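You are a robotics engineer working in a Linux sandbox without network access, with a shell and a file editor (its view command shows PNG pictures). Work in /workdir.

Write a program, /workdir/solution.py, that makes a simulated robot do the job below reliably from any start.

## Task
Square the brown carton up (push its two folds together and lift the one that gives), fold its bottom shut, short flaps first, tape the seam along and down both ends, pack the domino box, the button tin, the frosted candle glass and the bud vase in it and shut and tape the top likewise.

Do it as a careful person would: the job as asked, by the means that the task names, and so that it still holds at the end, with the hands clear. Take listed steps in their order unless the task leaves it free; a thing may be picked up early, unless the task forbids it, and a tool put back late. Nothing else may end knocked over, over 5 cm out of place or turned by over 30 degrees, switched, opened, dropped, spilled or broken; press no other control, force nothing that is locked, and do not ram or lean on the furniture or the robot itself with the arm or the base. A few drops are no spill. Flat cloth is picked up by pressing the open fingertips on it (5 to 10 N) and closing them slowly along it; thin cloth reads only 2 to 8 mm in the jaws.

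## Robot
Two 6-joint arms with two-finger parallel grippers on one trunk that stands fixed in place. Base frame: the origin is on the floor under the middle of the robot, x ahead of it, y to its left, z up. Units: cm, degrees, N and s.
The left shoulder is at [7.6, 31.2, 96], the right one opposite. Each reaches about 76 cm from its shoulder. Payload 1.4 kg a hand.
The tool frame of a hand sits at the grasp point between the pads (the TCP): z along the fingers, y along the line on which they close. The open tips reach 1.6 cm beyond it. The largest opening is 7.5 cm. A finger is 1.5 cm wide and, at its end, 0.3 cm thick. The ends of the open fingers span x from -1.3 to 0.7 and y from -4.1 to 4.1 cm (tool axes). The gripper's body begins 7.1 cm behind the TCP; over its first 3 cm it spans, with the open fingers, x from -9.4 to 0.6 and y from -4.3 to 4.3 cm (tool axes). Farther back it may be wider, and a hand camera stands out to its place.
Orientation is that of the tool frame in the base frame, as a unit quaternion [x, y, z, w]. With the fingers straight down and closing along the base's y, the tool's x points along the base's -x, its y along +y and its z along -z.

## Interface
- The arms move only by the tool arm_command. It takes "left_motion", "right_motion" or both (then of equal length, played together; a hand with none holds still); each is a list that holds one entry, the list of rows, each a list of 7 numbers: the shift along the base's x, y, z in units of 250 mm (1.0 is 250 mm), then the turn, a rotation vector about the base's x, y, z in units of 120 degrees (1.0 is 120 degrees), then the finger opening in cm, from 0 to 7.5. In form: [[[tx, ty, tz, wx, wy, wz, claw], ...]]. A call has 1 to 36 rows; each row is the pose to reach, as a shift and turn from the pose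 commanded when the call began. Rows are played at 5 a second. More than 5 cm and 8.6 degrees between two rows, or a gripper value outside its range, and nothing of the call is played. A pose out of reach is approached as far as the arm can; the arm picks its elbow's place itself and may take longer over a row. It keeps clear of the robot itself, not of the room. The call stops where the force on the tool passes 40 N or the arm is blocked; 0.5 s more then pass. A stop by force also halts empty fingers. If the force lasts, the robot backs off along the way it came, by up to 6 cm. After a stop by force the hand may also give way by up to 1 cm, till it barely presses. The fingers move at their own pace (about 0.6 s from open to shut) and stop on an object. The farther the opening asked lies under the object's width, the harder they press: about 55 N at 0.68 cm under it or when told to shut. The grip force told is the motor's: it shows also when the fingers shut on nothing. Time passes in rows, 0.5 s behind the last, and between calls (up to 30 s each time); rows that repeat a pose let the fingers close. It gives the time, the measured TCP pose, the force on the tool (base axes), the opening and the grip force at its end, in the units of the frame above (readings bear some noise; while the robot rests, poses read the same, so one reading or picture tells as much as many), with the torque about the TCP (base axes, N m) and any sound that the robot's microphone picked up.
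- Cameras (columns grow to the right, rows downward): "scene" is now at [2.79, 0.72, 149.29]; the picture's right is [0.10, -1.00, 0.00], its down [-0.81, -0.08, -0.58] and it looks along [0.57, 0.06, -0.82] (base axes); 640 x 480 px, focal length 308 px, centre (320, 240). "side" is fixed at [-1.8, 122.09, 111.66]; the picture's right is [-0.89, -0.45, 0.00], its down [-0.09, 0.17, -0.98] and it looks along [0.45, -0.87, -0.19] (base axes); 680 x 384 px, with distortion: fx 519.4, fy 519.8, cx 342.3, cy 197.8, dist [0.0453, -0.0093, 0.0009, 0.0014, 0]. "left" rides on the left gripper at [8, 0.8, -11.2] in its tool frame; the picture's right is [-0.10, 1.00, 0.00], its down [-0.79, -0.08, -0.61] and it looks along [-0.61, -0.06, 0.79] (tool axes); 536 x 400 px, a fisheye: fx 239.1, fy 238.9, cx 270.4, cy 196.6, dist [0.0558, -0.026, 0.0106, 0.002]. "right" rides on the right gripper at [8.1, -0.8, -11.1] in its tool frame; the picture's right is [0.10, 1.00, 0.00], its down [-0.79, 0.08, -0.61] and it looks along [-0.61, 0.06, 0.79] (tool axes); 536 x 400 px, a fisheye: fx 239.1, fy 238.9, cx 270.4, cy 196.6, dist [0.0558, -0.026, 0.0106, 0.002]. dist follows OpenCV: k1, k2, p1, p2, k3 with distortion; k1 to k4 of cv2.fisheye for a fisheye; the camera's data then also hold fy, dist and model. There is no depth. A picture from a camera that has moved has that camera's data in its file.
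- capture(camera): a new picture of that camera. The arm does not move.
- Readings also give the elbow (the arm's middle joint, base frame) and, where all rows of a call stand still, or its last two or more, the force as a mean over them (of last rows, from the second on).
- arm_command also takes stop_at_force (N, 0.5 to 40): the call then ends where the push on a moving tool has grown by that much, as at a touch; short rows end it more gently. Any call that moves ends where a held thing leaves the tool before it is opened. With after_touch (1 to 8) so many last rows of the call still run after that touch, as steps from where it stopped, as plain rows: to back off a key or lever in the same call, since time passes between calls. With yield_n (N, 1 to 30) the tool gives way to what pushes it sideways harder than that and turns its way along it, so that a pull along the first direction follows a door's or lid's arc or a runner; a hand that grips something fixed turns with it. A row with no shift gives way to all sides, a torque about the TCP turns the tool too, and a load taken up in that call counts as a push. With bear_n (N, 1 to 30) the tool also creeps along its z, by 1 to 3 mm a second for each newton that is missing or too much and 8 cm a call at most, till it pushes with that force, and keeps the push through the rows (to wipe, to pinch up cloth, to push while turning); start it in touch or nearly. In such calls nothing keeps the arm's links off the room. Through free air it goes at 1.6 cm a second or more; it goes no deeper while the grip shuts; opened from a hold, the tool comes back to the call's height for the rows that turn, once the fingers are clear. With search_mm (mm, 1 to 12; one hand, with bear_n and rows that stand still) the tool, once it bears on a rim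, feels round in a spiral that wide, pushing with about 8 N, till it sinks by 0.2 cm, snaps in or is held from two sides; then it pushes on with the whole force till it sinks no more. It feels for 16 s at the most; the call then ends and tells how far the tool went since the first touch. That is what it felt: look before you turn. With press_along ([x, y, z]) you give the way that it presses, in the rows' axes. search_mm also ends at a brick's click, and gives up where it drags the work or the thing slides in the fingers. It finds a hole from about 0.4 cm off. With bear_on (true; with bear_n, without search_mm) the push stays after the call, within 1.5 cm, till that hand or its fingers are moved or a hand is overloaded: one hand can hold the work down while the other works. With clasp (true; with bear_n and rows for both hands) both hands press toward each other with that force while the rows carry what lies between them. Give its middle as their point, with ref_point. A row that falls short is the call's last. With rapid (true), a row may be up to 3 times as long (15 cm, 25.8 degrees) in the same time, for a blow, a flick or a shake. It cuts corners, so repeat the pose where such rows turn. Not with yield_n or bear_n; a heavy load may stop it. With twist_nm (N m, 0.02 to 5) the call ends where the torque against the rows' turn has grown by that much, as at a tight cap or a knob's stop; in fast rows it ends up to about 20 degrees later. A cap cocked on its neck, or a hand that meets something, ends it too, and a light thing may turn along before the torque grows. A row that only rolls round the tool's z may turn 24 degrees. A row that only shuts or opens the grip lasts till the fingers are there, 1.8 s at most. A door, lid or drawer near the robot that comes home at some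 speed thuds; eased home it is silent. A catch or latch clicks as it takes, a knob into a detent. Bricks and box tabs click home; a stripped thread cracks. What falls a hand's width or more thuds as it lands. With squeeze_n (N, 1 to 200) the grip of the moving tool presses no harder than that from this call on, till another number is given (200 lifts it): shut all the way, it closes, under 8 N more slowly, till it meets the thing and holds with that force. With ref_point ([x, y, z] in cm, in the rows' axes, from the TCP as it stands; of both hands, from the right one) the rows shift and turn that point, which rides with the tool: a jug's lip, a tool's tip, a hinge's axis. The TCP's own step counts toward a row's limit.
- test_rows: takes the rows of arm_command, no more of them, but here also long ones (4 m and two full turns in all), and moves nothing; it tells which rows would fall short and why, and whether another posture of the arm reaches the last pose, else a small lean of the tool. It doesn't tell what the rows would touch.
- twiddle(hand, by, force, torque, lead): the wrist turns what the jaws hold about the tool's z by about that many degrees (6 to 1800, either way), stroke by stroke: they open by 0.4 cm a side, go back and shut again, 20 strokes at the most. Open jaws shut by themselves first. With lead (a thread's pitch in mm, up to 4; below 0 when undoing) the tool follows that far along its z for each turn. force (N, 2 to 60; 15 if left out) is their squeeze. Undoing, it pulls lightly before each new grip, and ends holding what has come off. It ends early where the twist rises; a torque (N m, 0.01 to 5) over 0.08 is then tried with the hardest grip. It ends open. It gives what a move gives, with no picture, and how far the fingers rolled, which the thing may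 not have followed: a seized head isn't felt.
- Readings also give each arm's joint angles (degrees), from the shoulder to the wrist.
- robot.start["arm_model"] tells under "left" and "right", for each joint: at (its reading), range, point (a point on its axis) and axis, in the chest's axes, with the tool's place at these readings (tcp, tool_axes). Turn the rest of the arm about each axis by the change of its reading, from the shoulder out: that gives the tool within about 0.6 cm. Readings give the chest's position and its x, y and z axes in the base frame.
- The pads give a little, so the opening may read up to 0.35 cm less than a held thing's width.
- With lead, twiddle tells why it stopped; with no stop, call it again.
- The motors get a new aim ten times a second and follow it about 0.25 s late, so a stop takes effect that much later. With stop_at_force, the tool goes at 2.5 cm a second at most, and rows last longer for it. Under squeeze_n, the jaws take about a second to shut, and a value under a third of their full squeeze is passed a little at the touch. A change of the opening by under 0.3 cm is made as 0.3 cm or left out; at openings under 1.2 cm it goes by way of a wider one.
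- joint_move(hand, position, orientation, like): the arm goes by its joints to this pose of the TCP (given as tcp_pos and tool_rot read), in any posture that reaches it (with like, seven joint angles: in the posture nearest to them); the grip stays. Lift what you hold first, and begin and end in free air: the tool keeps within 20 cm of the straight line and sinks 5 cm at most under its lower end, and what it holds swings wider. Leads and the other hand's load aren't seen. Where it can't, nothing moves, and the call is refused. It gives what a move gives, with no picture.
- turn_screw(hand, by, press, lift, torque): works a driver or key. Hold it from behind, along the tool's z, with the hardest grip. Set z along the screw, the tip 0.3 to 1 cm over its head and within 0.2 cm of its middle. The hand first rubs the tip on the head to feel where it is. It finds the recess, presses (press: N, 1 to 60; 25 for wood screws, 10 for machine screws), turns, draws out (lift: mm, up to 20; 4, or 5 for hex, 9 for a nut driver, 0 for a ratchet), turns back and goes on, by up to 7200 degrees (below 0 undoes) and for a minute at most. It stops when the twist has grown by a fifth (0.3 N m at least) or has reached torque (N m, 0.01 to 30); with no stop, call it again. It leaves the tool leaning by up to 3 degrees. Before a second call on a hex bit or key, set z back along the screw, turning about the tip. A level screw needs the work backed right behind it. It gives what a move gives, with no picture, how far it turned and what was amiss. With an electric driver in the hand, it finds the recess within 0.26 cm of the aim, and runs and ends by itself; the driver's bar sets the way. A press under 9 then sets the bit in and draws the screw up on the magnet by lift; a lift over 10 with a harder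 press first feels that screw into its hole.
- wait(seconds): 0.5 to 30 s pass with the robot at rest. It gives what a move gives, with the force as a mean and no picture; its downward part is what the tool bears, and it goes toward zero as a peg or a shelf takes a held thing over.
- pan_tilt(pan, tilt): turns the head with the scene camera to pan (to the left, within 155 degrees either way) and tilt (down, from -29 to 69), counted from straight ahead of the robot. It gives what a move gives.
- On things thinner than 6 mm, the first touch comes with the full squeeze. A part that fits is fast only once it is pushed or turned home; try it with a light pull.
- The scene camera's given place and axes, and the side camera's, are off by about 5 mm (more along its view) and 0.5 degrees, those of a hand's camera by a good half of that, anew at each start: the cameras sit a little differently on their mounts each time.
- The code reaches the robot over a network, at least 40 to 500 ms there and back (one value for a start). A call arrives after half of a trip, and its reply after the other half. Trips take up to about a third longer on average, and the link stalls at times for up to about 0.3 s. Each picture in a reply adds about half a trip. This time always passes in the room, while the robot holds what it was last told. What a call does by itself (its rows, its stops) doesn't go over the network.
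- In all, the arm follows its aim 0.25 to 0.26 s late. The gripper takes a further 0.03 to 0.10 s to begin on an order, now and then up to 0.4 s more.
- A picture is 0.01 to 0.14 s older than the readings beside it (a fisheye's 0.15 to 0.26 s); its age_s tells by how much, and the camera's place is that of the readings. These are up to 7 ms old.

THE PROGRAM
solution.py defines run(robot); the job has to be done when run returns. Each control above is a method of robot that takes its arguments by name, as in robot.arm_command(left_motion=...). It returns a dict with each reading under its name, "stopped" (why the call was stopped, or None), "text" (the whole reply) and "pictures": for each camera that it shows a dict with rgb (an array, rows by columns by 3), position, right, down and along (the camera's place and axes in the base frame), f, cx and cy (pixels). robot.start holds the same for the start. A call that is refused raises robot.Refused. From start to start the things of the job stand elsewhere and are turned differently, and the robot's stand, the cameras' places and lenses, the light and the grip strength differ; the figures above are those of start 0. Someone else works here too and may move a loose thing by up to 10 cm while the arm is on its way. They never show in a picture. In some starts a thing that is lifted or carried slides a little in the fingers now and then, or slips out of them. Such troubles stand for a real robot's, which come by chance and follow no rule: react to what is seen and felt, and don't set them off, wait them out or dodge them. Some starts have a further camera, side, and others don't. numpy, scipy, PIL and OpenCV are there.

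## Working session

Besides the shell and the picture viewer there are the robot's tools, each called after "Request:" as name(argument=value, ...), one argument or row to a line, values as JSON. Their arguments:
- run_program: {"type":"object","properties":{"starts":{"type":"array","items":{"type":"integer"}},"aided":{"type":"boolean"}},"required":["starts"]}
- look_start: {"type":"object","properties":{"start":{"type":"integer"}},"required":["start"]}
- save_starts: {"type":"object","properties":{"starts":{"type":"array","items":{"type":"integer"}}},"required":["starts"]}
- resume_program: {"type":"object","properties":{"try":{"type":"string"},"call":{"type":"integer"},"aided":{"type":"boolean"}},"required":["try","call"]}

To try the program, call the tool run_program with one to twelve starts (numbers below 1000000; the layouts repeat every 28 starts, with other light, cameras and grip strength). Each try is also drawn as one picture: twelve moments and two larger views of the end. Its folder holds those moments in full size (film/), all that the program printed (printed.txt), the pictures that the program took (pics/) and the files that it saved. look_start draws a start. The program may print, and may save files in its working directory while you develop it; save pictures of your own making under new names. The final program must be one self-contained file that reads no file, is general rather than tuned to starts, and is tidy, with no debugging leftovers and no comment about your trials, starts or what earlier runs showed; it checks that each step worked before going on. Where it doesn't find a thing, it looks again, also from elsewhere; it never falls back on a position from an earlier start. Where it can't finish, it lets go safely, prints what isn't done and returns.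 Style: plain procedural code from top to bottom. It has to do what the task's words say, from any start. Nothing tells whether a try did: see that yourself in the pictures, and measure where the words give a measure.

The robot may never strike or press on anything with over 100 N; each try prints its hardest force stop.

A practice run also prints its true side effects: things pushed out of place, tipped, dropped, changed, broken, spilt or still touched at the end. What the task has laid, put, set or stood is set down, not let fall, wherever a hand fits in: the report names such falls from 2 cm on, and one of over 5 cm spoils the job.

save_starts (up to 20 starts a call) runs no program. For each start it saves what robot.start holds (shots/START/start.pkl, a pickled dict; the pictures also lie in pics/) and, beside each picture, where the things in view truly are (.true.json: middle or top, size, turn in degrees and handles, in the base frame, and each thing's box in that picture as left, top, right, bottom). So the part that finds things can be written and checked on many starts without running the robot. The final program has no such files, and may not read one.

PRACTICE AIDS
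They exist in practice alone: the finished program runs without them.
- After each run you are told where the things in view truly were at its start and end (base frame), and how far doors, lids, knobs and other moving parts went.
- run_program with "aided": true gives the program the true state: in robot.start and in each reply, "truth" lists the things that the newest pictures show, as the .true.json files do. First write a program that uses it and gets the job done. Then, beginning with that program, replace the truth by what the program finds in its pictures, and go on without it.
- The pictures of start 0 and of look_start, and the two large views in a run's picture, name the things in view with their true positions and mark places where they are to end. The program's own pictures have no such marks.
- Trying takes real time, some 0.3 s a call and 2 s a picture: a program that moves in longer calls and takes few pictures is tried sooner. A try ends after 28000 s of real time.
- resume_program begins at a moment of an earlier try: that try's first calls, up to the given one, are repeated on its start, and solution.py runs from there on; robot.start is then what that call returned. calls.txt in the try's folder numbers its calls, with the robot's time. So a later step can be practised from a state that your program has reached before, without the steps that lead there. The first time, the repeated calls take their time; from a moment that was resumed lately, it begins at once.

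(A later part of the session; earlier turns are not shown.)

```bash
cd /workdir && sed -n 520,1060p solution.py
```

```text
def shape_of(name):
    """The coloured convex parts of a thing, as it stands or lies on the table."""
    length, width, height = SIZE[name]
    if name == 'tape gun':
        return [('red', brick((12.6, 2.0, 3.6), (-9.0, -1.75, 2.9))), ('orange', rounded((5.3, 0.6), (5.3, 5.4), middle=(3.5, 0.8))),
                ('red', rounded((3.4, 5.6), middle=(3.5, 0.8)))]
    if name == 'leaflet':
        return [('white', brick((0, width, height), (0, 0, height / 2)) @ rot(Y, 30).T)]
    if 'shaker' in name:
        return [('beige', np.vstack([rounded((1.6, 0.3), (2.2, height - 0.4), middle=(end * (length / 2 - 1.7), 0)) for end in (1, -1)]))]
    if name in ('domino box', 'button tin'):
        return [('red' if name == 'domino box' else 'blue', brick(SIZE[name], (0, 0, height / 2)))]
    if name == 'bud vase':
        parts = [('orange', rounded((1.7, 0), (2.4, 1.5), (2.4, 3.0), (1.3, 5.0))), ('orange', rounded((1.2, 5.0), (1.4, 7.1)))]
    else:
        parts = [('grey', rounded((2.2, 0.6), (2.75, 6.6)))]
    return parts if is_round(name) else [(colour, points @ rot(Y, 90).T + vec(-length, 0, height) / 2) for colour, points in parts]


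def placed(shape, x, y, turn):
    return [points @ rot(Z, turn).T + vec(x, y, TABLE) for _, points in shape]


def parts_of(name):
    return placed(shape_of(name), *WORLD[name][0][:2], WORLD[name][1]) if name in WORLD else []


def spill(like, inside):
    """How much of a colour shows just outside an outline."""
    rim = ndimage.binary_dilation(inside, iterations=8) & ~ndimage.binary_dilation(inside, iterations=3)
    return np.maximum(like, 0)[rim].sum() / max(rim.sum(), 1)


def fit_thing(pic, name, place, reach=4.0):
    """Fits a thing's outline near a place. Gives how well it shows there (1 at best), and its place."""
    shape = shape_of(name)
    start = vec(*place[0][:2], place[1])
    view = zoomed(pic, np.vstack(placed(shape, *start)), reach, 150)
    maps = [likeness(view['tints'], 'shaded grey' if colour == 'grey' and pic['camera'] in SIDE else colour) for colour, _ in shape]

    def worth(numbers):
        labels = paint(view, placed(shape, *numbers))
        return sum(like[labels == number].sum() for number, like in enumerate(maps, 1))
    steps = vec(1.6, 1.6, 0 if is_round(name) else 12)
    best, value = climb(worth, start, steps, 5)
    inside = paint(view, placed(shape, *best)) > 0
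    area = max(view['tints'][inside, 3].sum(), 0.6 * inside.sum(), 200)
    return value / area - spill(np.max(maps, axis=0), inside), (best[:2], best[2])


def find_thing(pic, name):
    """Tries the likeliest spots on the table for a thing. Gives how well it shows at the best one, and its place."""
    colour, points = shape_of(name)[name == 'tape gun']
    middle = points.mean(0)
    like, places = from_above(pic, likeness(pic['tints'], colour), TABLE + middle[2])
    blur = min(SIZE[name][1] / 3, 8)
    blobs = ndimage.gaussian_filter(np.maximum(like, 0), blur) - ndimage.gaussian_filter(np.maximum(like, 0), 2 * blur)
    peaks = (blobs == ndimage.maximum_filter(blobs, 5)) & (inside_table(np.moveaxis(places, -1, 0)) > -1)
    turns = [0] if is_round(name) or name == 'leaflet' else range(0, 360 if name == 'tape gun' or has_toppled(name) else 180, 45)
    found = [fit_thing(pic, name, WORLD[name])] if name in WORLD else []
    if not found or found[0][0] < 0.65:
        for spot in places[peaks][np.argsort(-blobs[peaks])[:3]]:
            found += [fit_thing(pic, name, (spot - rot(Z, turn) @ middle, turn), reach=6) for turn in turns]
    return max(found, key=lambda one: one[0], default=(0, None))


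def find_either_way(pic, name):
    """Finds a thing that may stand or lie on its side, which only a picture from close by can tell."""
    shows, place = find_thing(pic, name)
    SIZE[name] = SIZE[name][::-1]
    other = find_thing(pic, name)
    if other[0] > max(shows + 0.12, 0.55):
        return other
    SIZE[name] = SIZE[name][::-1]
    return shows, place


def claim(pic, parts):
    """Marks the pixels of something that has been found, so that they count for nothing else."""
    pic['tints'][ndimage.binary_dilation(paint(pic, parts) > 0), 3] = 0


def find_edges(pic):
    green, places = from_above(pic, np.hypot(pic['tints'][..., 0], pic['tints'][..., 1]) < 0.1, TABLE, 0.5)
    top = places[ndimage.binary_opening(green > 0.5, iterations=2)]
    if len(top) < 4000:
        raise Trouble('the table is not to be seen')
    EDGES.update(near=np.percentile(top[:, 0], 0.3), right=np.percentile(top[:, 1], 0.2), left=np.percentile(top[:, 1], 99.8))


def carton_panels(numbers):
    """The corners of the carton's walls and flaps, and its middle, for x, y, turn, shear and four flap angles."""
    x, y, turn, shear, *flaps = numbers
    across, along = 7.67 * vec(cos(shear), sin(shear), 0), 11.17 * Y
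    panels = []
    for middle, half, height, angle in zip((across, -across, along, -along), (along, along, across, across), (5.1, 5.1, 4.7, 4.7), flaps):
        out = unit(np.cross(half, Z))
        out *= np.sign(out @ middle)
        middle, narrow = middle + 0.17 * out, half - 0.2 * unit(half)
        low, high = middle - height * Z, middle + height * Z
        rim = high + 7.5 * (cos(angle) * Z - sin(angle) * out)
        foot = low - 7.5 * (out if CARTON['shut'] else Z)
        panels += [(low - half, low + half, high + half, high - half), (high - narrow, high + narrow, rim + narrow, rim - narrow),
                   (low - narrow, low + narrow, foot + narrow, foot - narrow)]
    panels = np.array(panels) @ (rot(Z, turn) @ CARTON['stance']).T
    mid = vec(x, y, TABLE - panels[..., 2].min())
    return panels + mid, mid


def carton_numbers():
    return vec(*CARTON['mid'][:2], CARTON['turn'], CARTON['shear'], *CARTON['flaps'])


def fit_carton(pic, start):
    """Fits the carton's outline and the edges between its panels.

    Gives how much of the picture that explains, how well it shows (1 at best), and its numbers."""
    view = zoomed(pic, carton_panels(start)[0].reshape(-1, 3), 6, 260)
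    card, tape = likeness(view['tints'], 'card'), likeness(view['tints'], 'orange')
    like = np.where(tape > 0, np.maximum(tape, card), card)
    behind = paint(view, parts_of('leaflet')) > 0
    like[behind] -= np.maximum(likeness(view['tints'], 'white'), 0)[behind] + 0.2 * (like[behind] <= 0)
    weight, light = np.maximum(card, 0), np.clip(view['tints'][..., 2], -0.3, 0.7)
    layers = [(like - 6 * weight * light ** 2).ravel(), weight.ravel(), (weight * light).ravel()]

    def labels(numbers):
        panels = carton_panels(numbers)[0]
        middles = panels.mean(1)
        return paint(view, panels[np.argsort(middles[:, 2] - np.linalg.norm(middles - pic['position'], axis=1))])

    def worth(numbers):
        each = labels(numbers).ravel()
        gain, area, total = (np.bincount(each, layer, 13)[1:] for layer in layers)
        unlikely = 5 * np.abs((numbers - start)[3:]).sum() + 50 * np.maximum(numbers[4:] - 98, 0).sum()
        return gain.sum() + 6 * (total ** 2 / (area + 1e-3)).sum() - unlikely
    locked = abs(CARTON['shear']) > 80 or CARTON['shut'] or max(CARTON['flaps'][2:]) > 70
    best = climb(worth, start, vec(2, 2, 6, 0, 0, 0, 0, 0), 2)[0]
    best, value = climb(worth, best, vec(1, 1, 3, 0 if locked else 6, *[12 * CARTON['stance'][2, 2]] * 4), 5)
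    inside = labels(best) > 0
    shows = like[inside].sum() / max(np.abs(like[inside]).sum(), 0.7 * inside.sum(), 200) - 2 * spill(like * ~behind, inside)
    return value * (pic['f'] / view['f']) ** 2, shows, best


def keep_carton(numbers):
    panels, mid = carton_panels(numbers)
    CARTON.update(mid=mid, turn=numbers[2], shear=numbers[3], flaps=list(numbers[4:]))
    corners = (panels.reshape(-1, 3) - mid) @ rot(Z, numbers[2])
    WORLD['carton'] = (mid + rot(Z, numbers[2]) @ (corners.max(0) + corners.min(0)) / 2, numbers[2])
    SIZE['carton'] = tuple(np.ptp(corners, axis=0))
    return mid, rot(Z, numbers[2])


def expect(**changes):
    """Notes what the next step is to make of the carton."""
    GUESSES.append(dict(GUESSES[-1] if GUESSES else CARTON, **changes))


def see_carton():
    """Looks whether the carton is as it was or as expected, if need be farther around. Gives its middle and its axes."""
    pic, guesses, fits = picture('scene'), GUESSES + [dict(CARTON)], []
    for off in sorted(itertools.product((0, -7, 7), (0, -7, 7), (0, -25, 25)), key=np.count_nonzero):
        for guess in guesses:
            CARTON.update(guess)
            fits.append((*fit_carton(pic, carton_numbers() + vec(*off, 0, 0, 0, 0, 0)), guess))
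        _, shows, numbers, guess = max(fits, key=lambda fit: fit[0])
        if shows > 0.85:
            break
    if shows < 0.65:
        CARTON.update(guesses[-1])
        raise Trouble('the carton is not to be made out')
    CARTON.update(guess)
    GUESSES.clear()
    return keep_carton(numbers)


def find_flat(pic):
    """Finds the flat carton. Its bottom flaps are those that leave the short wall on the left in the upper layer."""
    like, places = from_above(pic, likeness(pic['tints'], 'card'), TABLE + 0.7, 0.5)
    patches = ndimage.label(ndimage.binary_opening(like > 0.3, iterations=3) & (inside_table(np.moveaxis(places, -1, 0)) > -2)
                            & (places[..., 0] < EDGES['near'] + 60))[0]
    if not patches.any():
        return False
    middle, size, turn = cv2.minAreaRect(places[patches == np.bincount(patches.ravel())[1:].argmax() + 1][:, :2].astype(np.float32))
    CARTON.update(stance=LYING, shut=False, shear=-FLAT, flaps=[0, 0, 0, 0])
    _, shows, best = fit_carton(pic, vec(*middle, wrap(turn + 90 * (size[0] > size[1]), 180), -FLAT, 0, 0, 0, 0))
    mid, A = keep_carton(best)
    spots = mid + 0.3 * Z + np.arange(-11, 11.1, 0.5)[:, None, None] * A[:, 0] + np.arange(-6, 6.01, 0.1)[:, None] * A[:, 1]
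    light = sample(pic['tints'][..., 2], project(pic, spots)).mean(0)
    groove = (light[:-14] + light[14:]) / 2 - light[7:-7]
    if groove[:40].max() > groove[-40:].max():
        keep_carton(best + vec(0, 0, wrap(best[2] + 180) - best[2], 0, 0, 0, 0, 0))
    if shows < 0.7:
        CARTON.clear()
    return bool(CARTON)


def look(camera='scene', only=SIZE):
    """Finds all that stands on the table, or only some of it. Gives the names of the things that show well."""
    pic, shown = picture(camera), set()
    if not PLACES and camera == 'scene':
        find_edges(pic)
    for name in ('leaflet', 'carton', 'tape gun', 'tall shaker', 'short shaker', *2 * ('bud vase', 'button tin', 'domino box',
                                                                                      'frosted candle glass')):
        if name == 'carton':
            if CARTON or find_flat(pic):
                claim(pic, carton_panels(carton_numbers())[0])
                shown.add(name)
        elif name not in only:
            claim(pic, parts_of(name))
        elif name not in [*PACKED, *shown]:
            shows, place = (find_either_way if camera in SIDE and name in TOPPLED else find_thing)(pic, name)
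            if shows > (0.33 if name in ('leaflet', 'domino box') else 0.45):
                WORLD[name] = (place[0], 0 if is_round(name) else place[1])
                claim(pic, parts_of(name))
                shown.add(name)
    return shown


def look_for(*names):
    """Looks till these things show well: also with the hands drawn back and the head turned, and with the hands' cameras."""
    missing = set(names) - look()
    for pan in (15, -15):
        if missing:
            move(**{hand: (vec(23, 42 * SIDE[hand], 108), leaning(X, 10), 7.5) for hand in SIDE})
            call('pan_tilt', pan=pan, tilt=55)
            missing -= look()
            call('pan_tilt', pan=0, tilt=55)
    for hand in SIDE:
        if missing and EDGES:
            move(**{hand: swing(hand, (vec(52, 15 * SIDE[hand] - 3, 104), leaning(X, 22), 7.5))})
            missing -= look(hand, missing)
            rest(hand)
    if missing:
        raise Trouble('not found: ' + ', '.join(missing))


# ---------------------------------------------------------------- learning how far the readings are off

# How large the flaws of an arm and of the scene camera usually are.
ARM_FLAWS = vec(0.6, 0.8, 0.8, 3.5, 1.5, 2.5, 1.5, 0.6, 0.6, 0.25, 0.25, 0.25, 0.25, 0.25, 0.25)
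SCENE_FLAWS = vec(0, 0, 0, 0, 0, 0, 0, 0, 0, 0.4, 0.4, 0.2, 0.4, 0.4, 0.3)
# The postures from which a hand looks at the flat carton: ahead, aside, up, where it leans to, how far, and its roll.
VIEWS = ((38, 32, 102, 15, 80, -60), (46, 16, 94, 60, 80, -45), (46, 16, 92, 45, 70, -45), (32, 18, 96, -45, 60, -60),
         (42, 6, 90, -45, 0, 0), (36, 38, 90, 30, 0, 30), (46, 6, 90, 180, 0, 45), (32, 16, 94, 90, 70, 60))


def flat_outline(pic, place, reach):
    """Finds the flat carton's outline in a picture, within reach pixels of where it is expected.

    Gives points in the carton's axes, the pixel at which each one shows, and the way out from the card there."""
    out = np.repeat([X, -X, Y, -Y], 20, axis=0)
    points = (out + np.cross(Z, out) * np.tile(np.linspace(-0.94, 0.94, 20), 4)[:, None]) * vec(12.68, 18.5, 0)
    mid, A = vec(*place[:2], TABLE), rot(Z, place[2])
    averted = (((pic['position'] - mid) @ A - points) * out).sum(1) < 0
    points[:, 2] = averted * (1.2 - 0.03 * np.maximum(points[:, 1] - 3.5, 0))
    at, beside = (project(pic, mid + spots @ A.T) for spots in (points, points + 0.2 * np.cross(Z, out)))
    normal = (beside - at)[:, ::-1] * vec(-1, 1) / np.maximum(np.linalg.norm(beside - at, axis=1), 1e-6)[:, None]
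    steps = np.arange(-reach - 6, reach + 6, 0.25)
    card = sample(likeness(pic['tints'], 'card'), at[:, None] + steps[:, None] * normal[:, None])
    edge = -ndimage.gaussian_filter1d(np.minimum(2 * card + 1, 1), 6, order=1)
    edge *= (ndimage.maximum_filter1d(card, 41, origin=20) > 0.6) & (np.abs(steps) < reach)
    found = edge.max(1) > 0.09
    pixels = at + (steps[edge.argmax(1)] - 0.4)[:, None] * normal
    return points[found], pixels[found], normal[found]


def fit_flaws(pics):
    """Finds the flaws with which all these pictures show the flat carton in one place. Gives the pixels left over."""
    usual = np.concatenate([ARM_FLAWS, ARM_FLAWS, SCENE_FLAWS, vec(2, 2, 2)])

    def spread(numbers):
        *flaws, off = np.split(numbers * usual, (15, 30, 45))
        return dict(zip(FLAWS, flaws)), carton_numbers()[:3] + off

    def misses(numbers):
        flaws, (x, y, turn) = spread(numbers)
        each = [((project(righted(pic, flaws[pic['camera']]), vec(x, y, TABLE) + points @ rot(Z, turn).T) - pixels) * normal).sum(1)
                for pic, (points, pixels, normal) in zip(pics, outlines)]
        return np.concatenate(each)

    def costs(numbers):
        miss = misses(numbers)
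        return np.concatenate([0.4 * miss / (1 + (4 * miss / reach) ** 2) ** 0.35, numbers])
    numbers = np.zeros(len(usual))
    for reach in (45, 20, 8, 4):
        flaws, place = spread(numbers)
        outlines = [flat_outline(righted(pic, flaws[pic['camera']]), place, reach) for pic in pics]
        numbers = optimize.least_squares(costs, numbers, max_nfev=8).x
    return spread(numbers)[0], np.abs(misses(numbers))


def calibrate():
    """Looks at the flat carton from many postures, to learn how far off the arms' readings and the cameras are."""
    see_carton()
    pics = [picture('scene')]
    for hand, s in SIDE.items():
        for x, y, z, toward, lean, roll in VIEWS:
            R = leaning(rot(Z, -s * toward) @ X, lean) @ rot(Z, -s * roll)
            move(**{hand: swing(hand, (vec(x, s * y - 2, z), R, 7.5))})
            pics.append(picture(hand))
        rest(hand)
    flaws, misses = fit_flaws(pics)
    if len(misses) < 400 or np.median(misses) > 1.3:
        raise Trouble('the pictures of the flat carton do not agree')
    FLAWS.update(flaws)
    return True


# ---------------------------------------------------------------- taking things and setting them down

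# How each thing is gripped for packing: the height, the lean, and for each hand that can do it how far beyond the
# thing's middle it grips and where in the carton (across, along) it then has room to go down.
THINGS = {
    'domino box': dict(height=2.4, lean=24, hands=dict(left=(1.8, 3.9, -4.2), right=(3.9, 3.9, 3.0))),
    'button tin': dict(height=2.4, lean=20, hands=dict(left=(2.0, -3.8, -3.7), right=(3.0, -3.8, 2.6))),
    'bud vase': dict(height=6.5, lean=48, hands=dict(right=(0.4, 2.7, 9.3))),
    'frosted candle glass': dict(height=4.6, lean=45, hands=dict(right=(0.0, -2.7, 7.8))),
}
TOPPLED = {
    'bud vase': dict(height=2.6, lean=35, hands=dict(right=(0.0, 2.7, 7.2))),
    'frosted candle glass': dict(height=2.9, lean=35, hands=dict(right=(0.0, -2.7, 7.5))),
}
# The least and the most that the fingers read, their squeeze, the weight, and how far ahead of the middle that bears.
HANDLING = {
    'domino box': (2.9, 5.6, 30, 1.8, 0), 'button tin': (2.9, 5.8, 30, 1.0, 0), 'bud vase': (1.9, 3.3, 30, 1.0, 0),
    'frosted candle glass': (4.3, 6.0, 30, 1.0, 0), 'tape gun': (1.4, 2.8, 200, 5.5, 3),
}
CARRY = 101.0
TRIED = {}      # where each thing lay when a hand last went for it in vain
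MISSED = []     # the things that the fingers have shut beside since they last held one


def grip_for(name):
    return (TOPPLED if has_toppled(name) else THINGS)[name]


def hover(hand, p, R, width):
    """A pose at carrying height over p, drawn in toward the shoulder as far as the arm's reach asks."""
    p = vec(*p[:2], max(CARRY, p[2]))
    inward = unit(vec(6, 30 * SIDE[hand], p[2]) - p)
    for _ in range(20):
        if joints_for(hand, p, R)[0][2] > 40:
            break
        p = p + inward
    return p, reachable(hand, p, R), width


def rise(hand, width):
    """Lifts the hand straight up, and on to carrying height."""
    p, R, _ = AIM[hand]
    move(**{hand: (p + 3 * Z, R, width)}, speed=8)
    move(**{hand: [(p + 9 * Z, reachable(hand, p + 9 * Z, R), width), hover(hand, p + 9 * Z, R, width)]}, speed=15)


def seen_aside(hand, name):
    """How far the hand's camera sees a thing off its place, square to the line of sight; None if it is not there."""
    pic = picture(hand)
    claim(pic, parts_of('leaflet'))
    shows, (middle, turn) = fit_thing(pic, name, WORLD[name], reach=5)
    off = vec(*(middle - WORLD[name][0][:2]), 0)
    sight = unit(vec(*middle, TABLE + SIZE[name][2] / 2) - pic['position'])
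    aside = unit(pose(hand)[1][:, 1] * vec(1, 1, 0))
    aside = aside * (off @ aside) if name == 'tape gun' else off - sight * (off @ sight)
    there = shows > 0.2 and np.linalg.norm(aside) < 2.8 and np.linalg.norm(off) < 5.5 and abs(turn - WORLD[name][1]) < 16
    return aside if there else None


def take(hand, name, p, R):
    """Takes hold of a thing, steering by the hand's camera, and deeper after a miss.

    The camera has to see the thing there, unless it has lain there since the last try."""
    (middle, turn), (least, most, squeeze, weight, ahead) = WORLD[name], HANDLING[name]
    before, TRIED[name] = TRIED.get(name, vec(0, 0)), middle[:2]
    over, off = vec(*p[:2], TABLE + SIZE[name][2] + 3), 0 * Z
    move(**{hand: swing(hand, hover(hand, p, R, 7.5)) + [(over + 2 * Z, R, 7.5), (over, R, 7.5)]})
    for spot in (over - 0.5 * Z, p + 0.5 * min(MISSED.count(name), 2) * R[:, 2]):
        aside = seen_aside(hand, name)
        if aside is None and np.linalg.norm(before - middle[:2]) > 1:
            look(hand, [name])
            raise Trouble(f'the {name} is not where it was')
        off = off if aside is None else aside * vec(0.75, 0.75, 1.0)
        move(**{hand: (spot + off, R, 7.5)}, speed=6)
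    grip(hand, 0, squeeze)
    if not least < opening(hand) < (6 if has_toppled(name) else most):
        MISSED.append(name)
        look(hand, [name])
        raise Trouble(f'the {name} was missed')
    MISSED.clear()
    del TRIED[name]
    TAKEN[hand] = AIM[hand][:2]
    LOAD[hand] = (weight, R.T @ (vec(*middle[:2], p[2]) + ahead * rot(Z, turn) @ X - p))


def let_go(hand, width):
    """Takes the push off a thing that has been set down, and opens the fingers."""
    p, R, _ = AIM[hand]
    LOAD[hand] = EMPTY
    move(**{hand: (vec(*p[:2], max(p[2], pose(hand)[0][2] - 0.3)), R, 0)})
    grip(hand, width)


def lower(hand, p, R):
    """Lowers the thing in the hand the last bit, lets go when the table bears it, and rises."""
    move(**{hand: (p + 4 * Z, R, 0)}, speed=10, turn=30)
    move(**{hand: (vec(*p[:2], min(p[2], TAKEN[hand][0][2]) - 0.3), R, 0)}, speed=4)
    let_go(hand, 7.5)
    rise(hand, 7.5)


def set_down(hand, p, R):
    move(**{hand: swing(hand, hover(hand, p, R, 0)) + [(p + 9 * Z, reachable(hand, p + 9 * Z, R), 0)]}, speed=15, turn=35)
    lower(hand, p, R)


def withdraw():
    """After a mishap: backs both hands off, puts back what one of them still carries, and takes them out to the sides."""
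    ways = {}
    for hand in SIDE:
        LOAD[hand] = LOAD[hand] if opening(hand) > 1.2 else EMPTY
        (p, R), empty = pose(hand), LOAD[hand] is EMPTY
        width, back = min(opening(hand) + 2.2, 7.5) * empty, p + 2 * Z - 2.5 * R[:, 2]
        top = hover(hand, vec(*back[:2], 104 if empty else min(p[2] + 14, 116)), R, width)
        ways[hand] = [(p, R, AIM[hand][2])] + [(p, R, width)] * 4 + [(back, R, width), (vec(*back[:2], (back[2] + top[0][2]) / 2), R, width), top]
    move(**ways, speed=10)
    for hand in SIDE:
        if LOAD[hand] is not EMPTY:
            set_down(hand, *TAKEN[hand])
    rest('left', 'right')


# ---------------------------------------------------------------- making up the carton

def drag(middle, to, spin):
    """Presses on the flat carton with both hands and slides it over the table. A hand that trails pulls harder."""
    def spot(hand, f):
        return middle + f * (to - middle) + rot(Z, (f - 0.5) * spin) @ Y * 10 * SIDE[hand] + Z

    def hand_at(hand, f, up=0.0, push=0 * Z):
        outward = spot(hand, f) - vec(6, 30 * SIDE[hand], TABLE + 1)
        return tips_at(hand, spot(hand, f) + up * Z, leaning(unit(outward), 8), 0, push)
    move(**{hand: swing(hand, hand_at(hand, 0, 16)) for hand in SIDE})
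    move(**{hand: hand_at(hand, 0, 2.5) for hand in SIDE})
    move(**{hand: hand_at(hand, 0, 0, -6 * Z) for hand in SIDE}, speed=4)
    landed = {hand: fingertips(hand) - spot(hand, 0) for hand in SIDE}
    pull = {hand: capped(spot(hand, 1) - spot(hand, 0), 3) for hand in SIDE}
    for f in (0.25, 0.5, 0.75, 1, 1, 1):
        move(**{hand: hand_at(hand, f, 0, pull[hand] - 6.5 * Z) for hand in SIDE}, speed=7)
        for hand in SIDE:
            pull[hand] = capped(pull[hand] + vec(0.9, 0.9, 0) * (spot(hand, f) + landed[hand] - fingertips(hand)), 6)
    move(**{hand: [hand_at(hand, 1, 0, -4 * Z), hand_at(hand, 1, 2), hand_at(hand, 1, 16)] for hand in SIDE}, speed=15)


def square_up(middle, A, widths):
    """Pushes the two folds together and lifts the right one, which gives.

    The lower finger of each hand rests on the table, so the opening sets the height at which the upper one meets
    its fold."""
    along = A[:, 1]
    R = {hand: A @ rot(X, -28 * SIDE[hand]) @ DOWN for hand in SIDE}
    width = dict(zip(SIDE, widths))

    def before(hand, up):
        return tips_at(hand, middle + SIDE[hand] * (20.5 + 0.44 * width[hand]) * along + up * Z, R[hand], width[hand])

    def pushing(hand, p, push):
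        return (*loaded(hand, p, R[hand], push), width[hand])

    def arc(angle):
        return right + 15 * (along * (1 - cos(angle)) + Z * sin(angle))

    def squeeze(*steps):
        move(left=[pushing('left', left, -force * along - 5 * Z) for angle, force in steps],
             right=[pushing('right', arc(angle), force * unit(left - arc(angle))) for angle, force in steps], speed=7)
    move(**{hand: swing(hand, before(hand, 17)) for hand in SIDE})
    move(**{hand: before(hand, 2.4) for hand in SIDE})
    move(**{hand: before(hand, -0.4) for hand in SIDE}, speed=3)
    left, right = (pose(hand)[0] for hand in SIDE)
    move(left=pushing('left', left, -along - 5 * Z),
         right=[pushing('right', right + far * along, 2.5 * along - 3 * Z) for far in (0, 4.2)], speed=4)
    left, right = (vec(*pose(hand)[0][:2], p[2]) for hand, p in zip(SIDE, (left, right)))
    squeeze((0, 12), (3, 22), (10, 22), (16, 16), (24, 13))
    squeeze((32, 11), (44, 9), (56, 7), (70, 6), (84, 5))
    squeeze((70, 2), (55, 1), (42, 0))
    move(right=[shifted('right', 4 * Z - 3 * along), shifted('right', 9 * Z - 4 * along)],
         left=[before('left', 2), before('left', 17)], speed=12)


def pinch(hand, force):
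    """Shuts the fingers on one layer of card."""
    width = grip(hand, 0, force)
    if not 0.12 < width < 0.55:
        raise Trouble('a flap was missed')


def flap_grip(root, A, slope, lean=54):
    """The right hand's pose on the flap that points to the robot from root and rises by slope."""
    d = A @ rot(Y, slope) @ X
    return root - 5.0 * d, frame(d * cos(lean) + A[:, 1] * sin(lean), d)


def stand_up(root, A, end):
    """Pinches the upper bottom flap of the lying carton and stands it bottom up. The hand keeps its hold.

    The wrist cannot come level with the flap, so the hand rises while it shuts and the carton tilts into its grip."""
    B, R = A @ rot(Y, 42), flap_grip(root, A, 42)[1]

    def under(ahead, up, width):
        return root + A @ vec(ahead - 7.5, 0, up) + B @ vec(2.8, 0, width / 2), R, width
    move(right=swing('right', under(-6, 9, 7.5)))
    move(right=[under(-5.5, 0.7, 7.5), under(0.3, 0.3, 7.5), under(0.3, 0.5, 4.4)], speed=7)
    move(right=[under(1.5, 3.5, 3.2), under(2.7, 6.5, 2.2), under(4, 9.5, 0), under(5, 12.5, 0)], speed=8, squeeze_n=200)
    pinch('right', 200)
    move(right=[(*flap_grip(vec(*root[:2], TABLE + 22), A, 65), 0), (*flap_grip(end + vec(-5, 0, 5), np.eye(3), 90), 0),
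                (*flap_grip(end + vec(-1, 0, 3), np.eye(3), 95), 0)], speed=8, turn=30)
    move(right=[(*flap_grip(end + by, np.eye(3), slope), 0) for by, slope in ((vec(-1, 0, 1), 97), (-0.3 * Z, 95))], speed=4)


# ---------------------------------------------------------------- folding flaps

def hinge(mid, A, side):
    """The middle of an upper flap's crease, and the way out from it."""
    return mid + A @ (side * vec(7.67, 11.17, 0)) + Z * (5.1 if side[0] else 4.7), A @ side


def astride(hand, root, out, toward, lean, width, up=5.0, roll=0.0, push=(0, 0, 0)):
    """The pose with a finger on either side of a standing flap, rolled inward about its crease."""
    Q = rot(np.cross(out, Z), roll)
    return tips_at(hand, root + up * Q[:, 2], Q @ leaning(toward, lean), width, push)


def facing(hand, root, out, inward, up, lean, sideways=0.0, down=0.0, width=4.0):
    """The pose of a hand that comes from outside a wall, with its fingertips so far inward and up from the crease."""
    return tips_at(hand, root - inward * out + up * Z, leaning(-out, lean), width, -sideways * out - down * Z)


def on_flap(hand, root, out, angle, lean, force, width=4.0):
    """The pose with the fingertips on a flap that is folded in by angle, pushing square to it."""
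    c, s, slope = cos(angle), sin(angle), max(angle, 24)
    return facing(hand, root, out, 5.7 * s - 0.5 * c, 5.7 * c + 0.5 * s, lean, force * cos(slope), force * sin(slope), width)
```

```bash
cd /workdir && sed -n 1060,1300p solution.py; echo ......; grep -n "^# ---" solution.py
```

```text
    return facing(hand, root, out, 5.7 * s - 0.5 * c, 5.7 * c + 0.5 * s, lean, force * cos(slope), force * sin(slope), width)


def push_flap(hand, root, out, angle, goal, leans, backing):
    """Pushes a flap on from an angle to the goal: harder where it holds back, farther out where the fingertips slip.

    The hand's lean goes from the first of the leans to the second; backing gives the other hand's pose for a force
    and its slope. Gives the force that was needed at the end."""
    force, slip = 3.0, 0.0
    for _ in range(24):
        ahead = angle + 12
        aim = root + slip * (Z * cos(angle) - out * sin(angle))
        move(**{hand: on_flap(hand, aim, out, ahead, np.interp(ahead, (42, 80), leans), force),
                OTHER[hand]: backing(force, max(ahead, 24))}, speed=6)
        tip = fingertips(hand) - root
        angle, lever = bearing((tip[2], -tip @ out)) + 5, np.hypot(tip[2], tip @ out)
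        force, slip = max(2.0, force + 0.13 * (ahead - angle)), np.clip(slip + 0.5 * (5.4 - lever), 0, 2)
        if force > 15 or lever < 2.5:
            break
        if angle > goal:
            return force
    raise Trouble('a flap is stuck')


def take_far_flap(root, A, end):
    """Pinches the far flap of the carton that stands bottom up, and slides it into place. The hand keeps its hold."""
    p, R = flap_grip(root, A, 90)
    ajar = p + 1.5 * A[:, 0]
    move(right=swing('right', (ajar + 8 * Z, R, 7.5)))
    move(right=[(ajar, R, 7.5), (p, R, 3)], speed=7)
    pinch('right', 200)
    move(right=(*flap_grip(end, np.eye(3), 95), 0), speed=6, turn=25)


def bend_walls(mid, shear):
    """With the right hand still on the far flap: takes the near one, and bends the walls over so that they stay open.

    The left hand goes in at the flap's middle, where the tube is wide, and opens it as it slides toward the corner."""
    def holds(shear, force=0.0, width=0.0, along=6.0, lean=42, up=4.5):
        across, push = 7.67 * rot(Z, shear) @ X, force * rot(Z, shear) @ Y
        return dict(left=astride('left', mid - across + vec(0, along, 5.1), -X, -Y, lean, width, up, push=-push),
                    right=(*loaded('right', *flap_grip(mid + across + 4.9 * Z, np.eye(3), 96), push), 0))

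    def go(*steps, **how):
        move(**{hand: [holds(*step)[hand] for step in steps] for hand in SIDE}, **how)
    move(left=swing('left', holds(shear, 0, 7.5, -0.5, 25, 11)['left']))
    go((shear, 0, 7.5, -0.5, 25), speed=8)
    go((max(shear, -48), 0, 2.6, 0, 25), (-32, 0, 1.6, 4, 36), (-28, 0, 1.6), speed=6)
    pinch('left', 200)
    go((-25, 2), (-10, 3), (10, 4), (28, 5), (45, 5), speed=5)
    go((30, 2), (15, 0), (0, 0), speed=5)
    grip('left', 5)
    move(left=holds(0, 0, 5, up=12)['left'], speed=10)


def fold_first(mid, angle):
    """With the right hand still on the far flap: sets the walls square, and folds the left flap, which keeps them so.

    A flap that still stands is first rolled in between the long ones in a pinch. Then it is pushed near the held
    corner. If it jams, the right hand rocks the tube to and fro through its square shape."""
    sway = itertools.cycle((-1, 1))

    def anchor(slope, push=0.0):
        return (*loaded('right', *flap_grip(mid + vec(7.67, 0, 4.9), np.eye(3), slope), push * vec(-0.4, 0.5, 0)), 0)
    root, out = hinge(mid, np.eye(3), Y)
    if angle < 16:
        flap = ('left', root + 2.8 * X, out, X, 50)
        ajar = ('left', root + 2.8 * X + (1 - 3.75 * sin(angle)) * out, out, X, 50, 7.5)
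        move(left=swing('left', astride(*ajar, up=12)), right=anchor(99))
        move(left=astride(*ajar), speed=10)
        move(left=[astride(*flap, 4), astride(*flap, 2)], speed=4)
        pinch('left', 40)
        for roll in (16, 26, 35, 43):
            move(left=astride(*flap, 0, roll=roll), speed=6, turn=25)
            if np.linalg.norm(rotvec(pose('left')[1] @ AIM['left'][1].T)) > 4.5:
                break
        move(left=[astride(*flap, width, up, 0.45 * roll) for width, up in ((0, 5), (4, 5), (4, 12))], speed=8)
    corner = root + 2.8 * X
    move(left=swing('left', facing('left', corner, out, -1, 11, 42)) + [facing('left', corner, out, -1, 5.8, 42)], right=anchor(97))
    push_flap('left', corner, out, 8, 72, (43, 43), lambda force, _: anchor(97, force * next(sway) if force > 4.5 else 0))
    move(left=[on_flap('left', corner, out, 35, 42, 0), facing('left', corner, out, 1, 10, 40)], right=anchor(97), speed=10)
    crease_down(mid - 2 * X, np.eye(3), left=135)
    grip('right', 4)
    move(right=shifted('right', vec(0, -5, 6)), speed=12)


def fold(hand, mid, A, side, lean=42):
    """Pushes a flap over with one hand while the other, at this lean, backs the opposite wall.

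    Till the crease has given, the hand is kept upright, so that its sloping side bears on the flap's rim."""
    other, (root, out), wall = OTHER[hand], hinge(mid, A, side), hinge(mid, A, -side)

    def backing(force, slope=0.0):
        return facing(other, *wall, -0.5, -1.2, lean, force * cos(slope), width=6)
    above, beside = facing(other, *wall, -4.5, 11, lean, width=6), facing(other, *wall, -3, -1.2, lean, width=6)
    move(**{hand: swing(hand, facing(hand, root, out, -6, 11, 25)), other: swing(other, above)})
    move(**{hand: facing(hand, root, out, -5.5, 5.6, 16), other: beside})
    move(**{hand: on_flap(hand, root, out, -20, 11, 0), other: backing(0.5)}, speed=6)
    force = push_flap(hand, root, out, -20, 68, (10, 37), backing)
    move(**{hand: on_flap(hand, root - 0.4 * out, out, 92, 38, max(8, force + 2.5)), other: backing(0.5)}, speed=6)
    move(**{hand: [on_flap(hand, root, out, 50, 45, 0), facing(hand, root, out, -2, 11, 45)], other: [beside, above]}, speed=12)


def crease_down(mid, A, **depths):
    """Each of the named hands bends the half folded short flap on its side so far down; bent far, it stays level."""
    flaps = {hand: (hand, *hinge(mid, A, SIDE[hand] * Y)) for hand in depths}
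    down = ((35, 42, 0), (60, 40, 1), (80, 38, 3), (97, 36, 4), (115, 32, 4), (135, 26, 4))
    move(**{hand: swing(hand, facing(*flaps[hand], 1, 10, 40)) for hand in depths})
    move(**{hand: [on_flap(*flaps[hand], *step) for step in down if step[0] <= depths[hand]] for hand in depths}, speed=6)
    for hand in depths:
        if depths[hand] > 135:
            move(**{hand: [on_flap(*flaps[hand], *step) for step in ((152, 15, 4), (depths[hand], 9, 4))]}, speed=6)
            move(**{hand: [on_flap(*flaps[hand], *step) for step in ((152, 15, 1), (130, 27, 1))]}, speed=10)
    move(**{hand: [on_flap(*flaps[hand], *step, 0) for step in ((min(depths[hand] * 0.8, 110), 32), (75, 36), (40, 40))]
            + [facing(*flaps[hand], -4, 12, 40)] for hand in depths}, speed=12)


def turn_carton(mid, A, to, B):
    """Pinches the near long flap with the left hand, and slides and turns the carton over the table."""
    def on_way(f, width, up=5.0):
        Q = turned(f * rotvec(B @ A.T)) @ A
        root, out = hinge(mid + f * (to - mid), Q, -X)
        return astride('left', root + 4 * Q[:, 1], out, -Q[:, 1], 42, width, up)
    move(left=swing('left', on_way(0, 7, 11)))
    move(left=on_way(0, 7, 4), speed=8)
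    pinch('left', 40)
    move(left=[on_way(f, 0, 4.2) for f in (0.25, 0.5, 0.75, 1)], speed=8, turn=25)
    grip('left', 5)
    move(left=on_way(1, 5, 12), speed=10)


def spread_long(mid, A):
    """Bends both long flaps outward, because one that leans in bars the short flaps."""
    flaps = {}
    for hand, s in SIDE.items():
        root, out = hinge(mid, A, -s * X)
        flaps[hand] = (hand, root + 4.5 * s * A[:, 1], out, -s * A[:, 1], 42)

    def go(*steps, **how):
        move(**{hand: [astride(*flaps[hand], *step) for step in steps] for hand in SIDE}, **how)
    move(**{hand: swing(hand, astride(*flaps[hand], 7, 11)) for hand in SIDE})
    go((7, 4), speed=8)
    for hand in SIDE:
        pinch(hand, 200)
    go((0, 4, -12), (0, 4, -24), (0, 4, -24), speed=6, turn=25)
    go((0, 4, -6), (5, 4, -6), (5, 4, -6), (5, 12, 0), speed=8)


def catch_short(mid, A, angle):
    """Keeps both short flaps down under the left hand's sloping edge, and rolls the far flap in over them from an angle."""
    root, out = hinge(mid, A, X)
    flap = ('right', root - 7.5 * A[:, 1], out, A[:, 1], 62)
    R, edge = frame(-rot(Z, min(-18, bearing(A[:, 0]) - 6)) @ Y * sin(42) - Z * cos(42), Z), vec(-5.1, 0, -2.2)

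    def bridge(along, up, down=0.0):
        return (*loaded('left', mid + A @ vec(-3.5, along, 4.7 + up) - R @ edge, R, -down * Z, edge), 0)

    def roll(to):
        move(right=astride(*flap, 0, 4.5, to, push=-3 * Z - 2 * out), speed=6, turn=25)
        if np.linalg.norm(rotvec(pose('right')[1] @ AIM['right'][1].T)) > 20:
            raise Trouble('the far flap is stuck')
    move(left=swing('left', bridge(1, 12)), right=swing('right', astride(*flap, 7, 11, angle)))
    move(left=[bridge(1, 4.8), bridge(0, 2, 3), bridge(0, -0.7, 5)], right=astride(*flap, 7, 4.5, angle), speed=6)
    pinch('right', 200)
    roll(24)
    roll(42)
    move(left=[bridge(0, 3), bridge(3, 13)], speed=8)
    roll(55)
    roll(66)
    move(right=[astride(*flap, 0, 4.5, 36), astride(*flap, 3, 4.5, 34), astride(*flap, 3, 12, 25)], speed=8)


# ---------------------------------------------------------------- turning the carton over

def on_corner(hand, at, Q, pitch, gap, push):
    """The pose with the outer pad on a long wall, so far from the point at; the other finger is before the end wall."""
    s = SIDE[hand]
    B = Q @ rot(Y, pitch) @ rot(Z, -42 * s)
    R = frame(B[:, 0], -B[:, 2])
    tip = at + s * gap * Q[:, 1]
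    p = tip - 1.6 * B[:, 0] - 3.0 * s * B[:, 1]
    return (*loaded(hand, p, R, push * (0.1 * Z - s * Q[:, 1]), R.T @ (tip - p)), 6.0)


def steer(mid, A, to, B):
    """Takes the long walls of the folded carton between the hands' outer pads, and slides and turns it over the table."""
    def at(hand, f, up, gap, push):
        Q = turned(f * rotvec(B @ A.T)) @ A @ rot(Z, -90)
        return on_corner(hand, mid + f * (to - mid) + up * Z, Q, 70, gap, push)

    def go(*steps, **how):
        move(**{hand: [at(hand, *step) for step in steps] for hand in SIDE}, **how)
    move(**{hand: swing(hand, at(hand, 0, 15, 11, 0)) + [at(hand, 0, 7, 10.5, 0)] for hand in SIDE})
    go((0, 3.2, 10, 0), (0, 3.2, 7.9, 0), (0, 3.2, 7.9, 4), speed=5)
    go(*[(f, 3.2, 7.9, 4) for f in (0.25, 0.5, 0.75, 1, 1)], speed=6, turn=20)
    go((1, 3.2, 7.9, 0), (1, 3.6, 10, 0), (1, 15, 11, 0), speed=10)


def tip_over(mid, A, to):
    """Lifts the near end of the bottom-up carton between both hands, and stands the carton on its far end."""
    Q = A @ rot(Z, -90)
    ahead = Q[:, 0]

    def go(*steps, **how):
        move(**{hand: [on_corner(hand, at, Q, *step) for at, *step in steps] for hand in SIDE}, **how)
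    start, end = mid - 7.3 * ahead + 0.5 * Z, vec(*to[:2], TABLE + 18.7)
    move(**{hand: swing(hand, on_corner(hand, start - 3 * ahead + 12 * Z, Q, 45, 11, 0)) for hand in SIDE})
    go((start - 2.5 * ahead + 4 * Z, 25, 10, 0), speed=10)
    go((start - 2.3 * ahead + 0.5 * Z, 16, 9.7, 0), speed=6)
    go(*[(start + 0.5 * ahead, 14, gap, push) for gap, push in ((9, 0), (7.9, 0), (7.9, 4))], speed=4)
    for f, up in ((0.1, 4), (0.3, 7), (0.5, 8), (0.75, 6), (1, 2.5)):
        go((start + f * (end - start) + up * Z, 14 + 76 * f, 7.9, 4.5), speed=8, turn=25)
    go((end - 0.5 * Z, 90, 7.9, 4), speed=4)
    go((end, 90, 7.9, 0), (end + Z, 90, 10, 0), (end + 9 * Z, 70, 14, 0), speed=6)


def set_upright(root, A, to):
    """Pinches the upper short flap of the carton that stands on its end, and sets the carton on its bottom."""
    p, R = flap_grip(root, A, 8, 35)
    back = p - 7 * R[:, 2]
    move(right=swing('right', (back + 6 * Z, R, 7.5)))
    move(right=[(back + 0.5 * Z, R, 7.5), (p + 0.5 * Z, R, 7.5)], speed=8)
    pinch('right', 30)
    B, half = rot(Z, -90), rot(Z, (bearing(A[:, 0]) - 90) / 2)
    end = vec(*to[:2], TABLE + 10.05) + 11.17 * B[:, 0]
    steps = ((root + 5 * Z, A, 20), ((root + end) / 2 + 10 * Z, half, 60), (end + 6 * Z, B, 95))
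    for step in steps:
        move(right=(*flap_grip(*step, 35), 0), speed=8, turn=30)
    move(right=(*flap_grip(end - 0.4 * Z, B, 92, 35), 0), speed=4)
    grip('right', 4)
    move(right=shifted('right', 8 * Z), speed=10)


# ---------------------------------------------------------------- the tape gun

# Points in the gun's own axes: toward its nose, toward its roll, and up as it lies on the table.
HANDLE = vec(-5.3, -1.72, -0.7)
ROLLER = vec(14.1, -5.1, 0)
# The two holds on the gun: the point that is gripped, and the tool's axes.
CARRYING = (vec(-8.5, -1.72, -0.7), DOWN)
WORKING = (HANDLE, rot(Y, -10) @ DOWN @ rot(Z, 180))
......
23:# ---------------------------------------------------------------- geometry
77:# ---------------------------------------------------------------- the arms
185:# ---------------------------------------------------------------- moving
351:# ---------------------------------------------------------------- what stands on the table
405:# ---------------------------------------------------------------- seeing
758:# ---------------------------------------------------------------- learning how far the readings are off
830:# ---------------------------------------------------------------- taking things and setting them down
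952:# ---------------------------------------------------------------- making up the carton
1039:# ---------------------------------------------------------------- folding flaps
1232:# ---------------------------------------------------------------- turning the carton over
1293:# ---------------------------------------------------------------- the tape gun
1465:# ---------------------------------------------------------------- the things to pack
1649:# ---------------------------------------------------------------- the job
```

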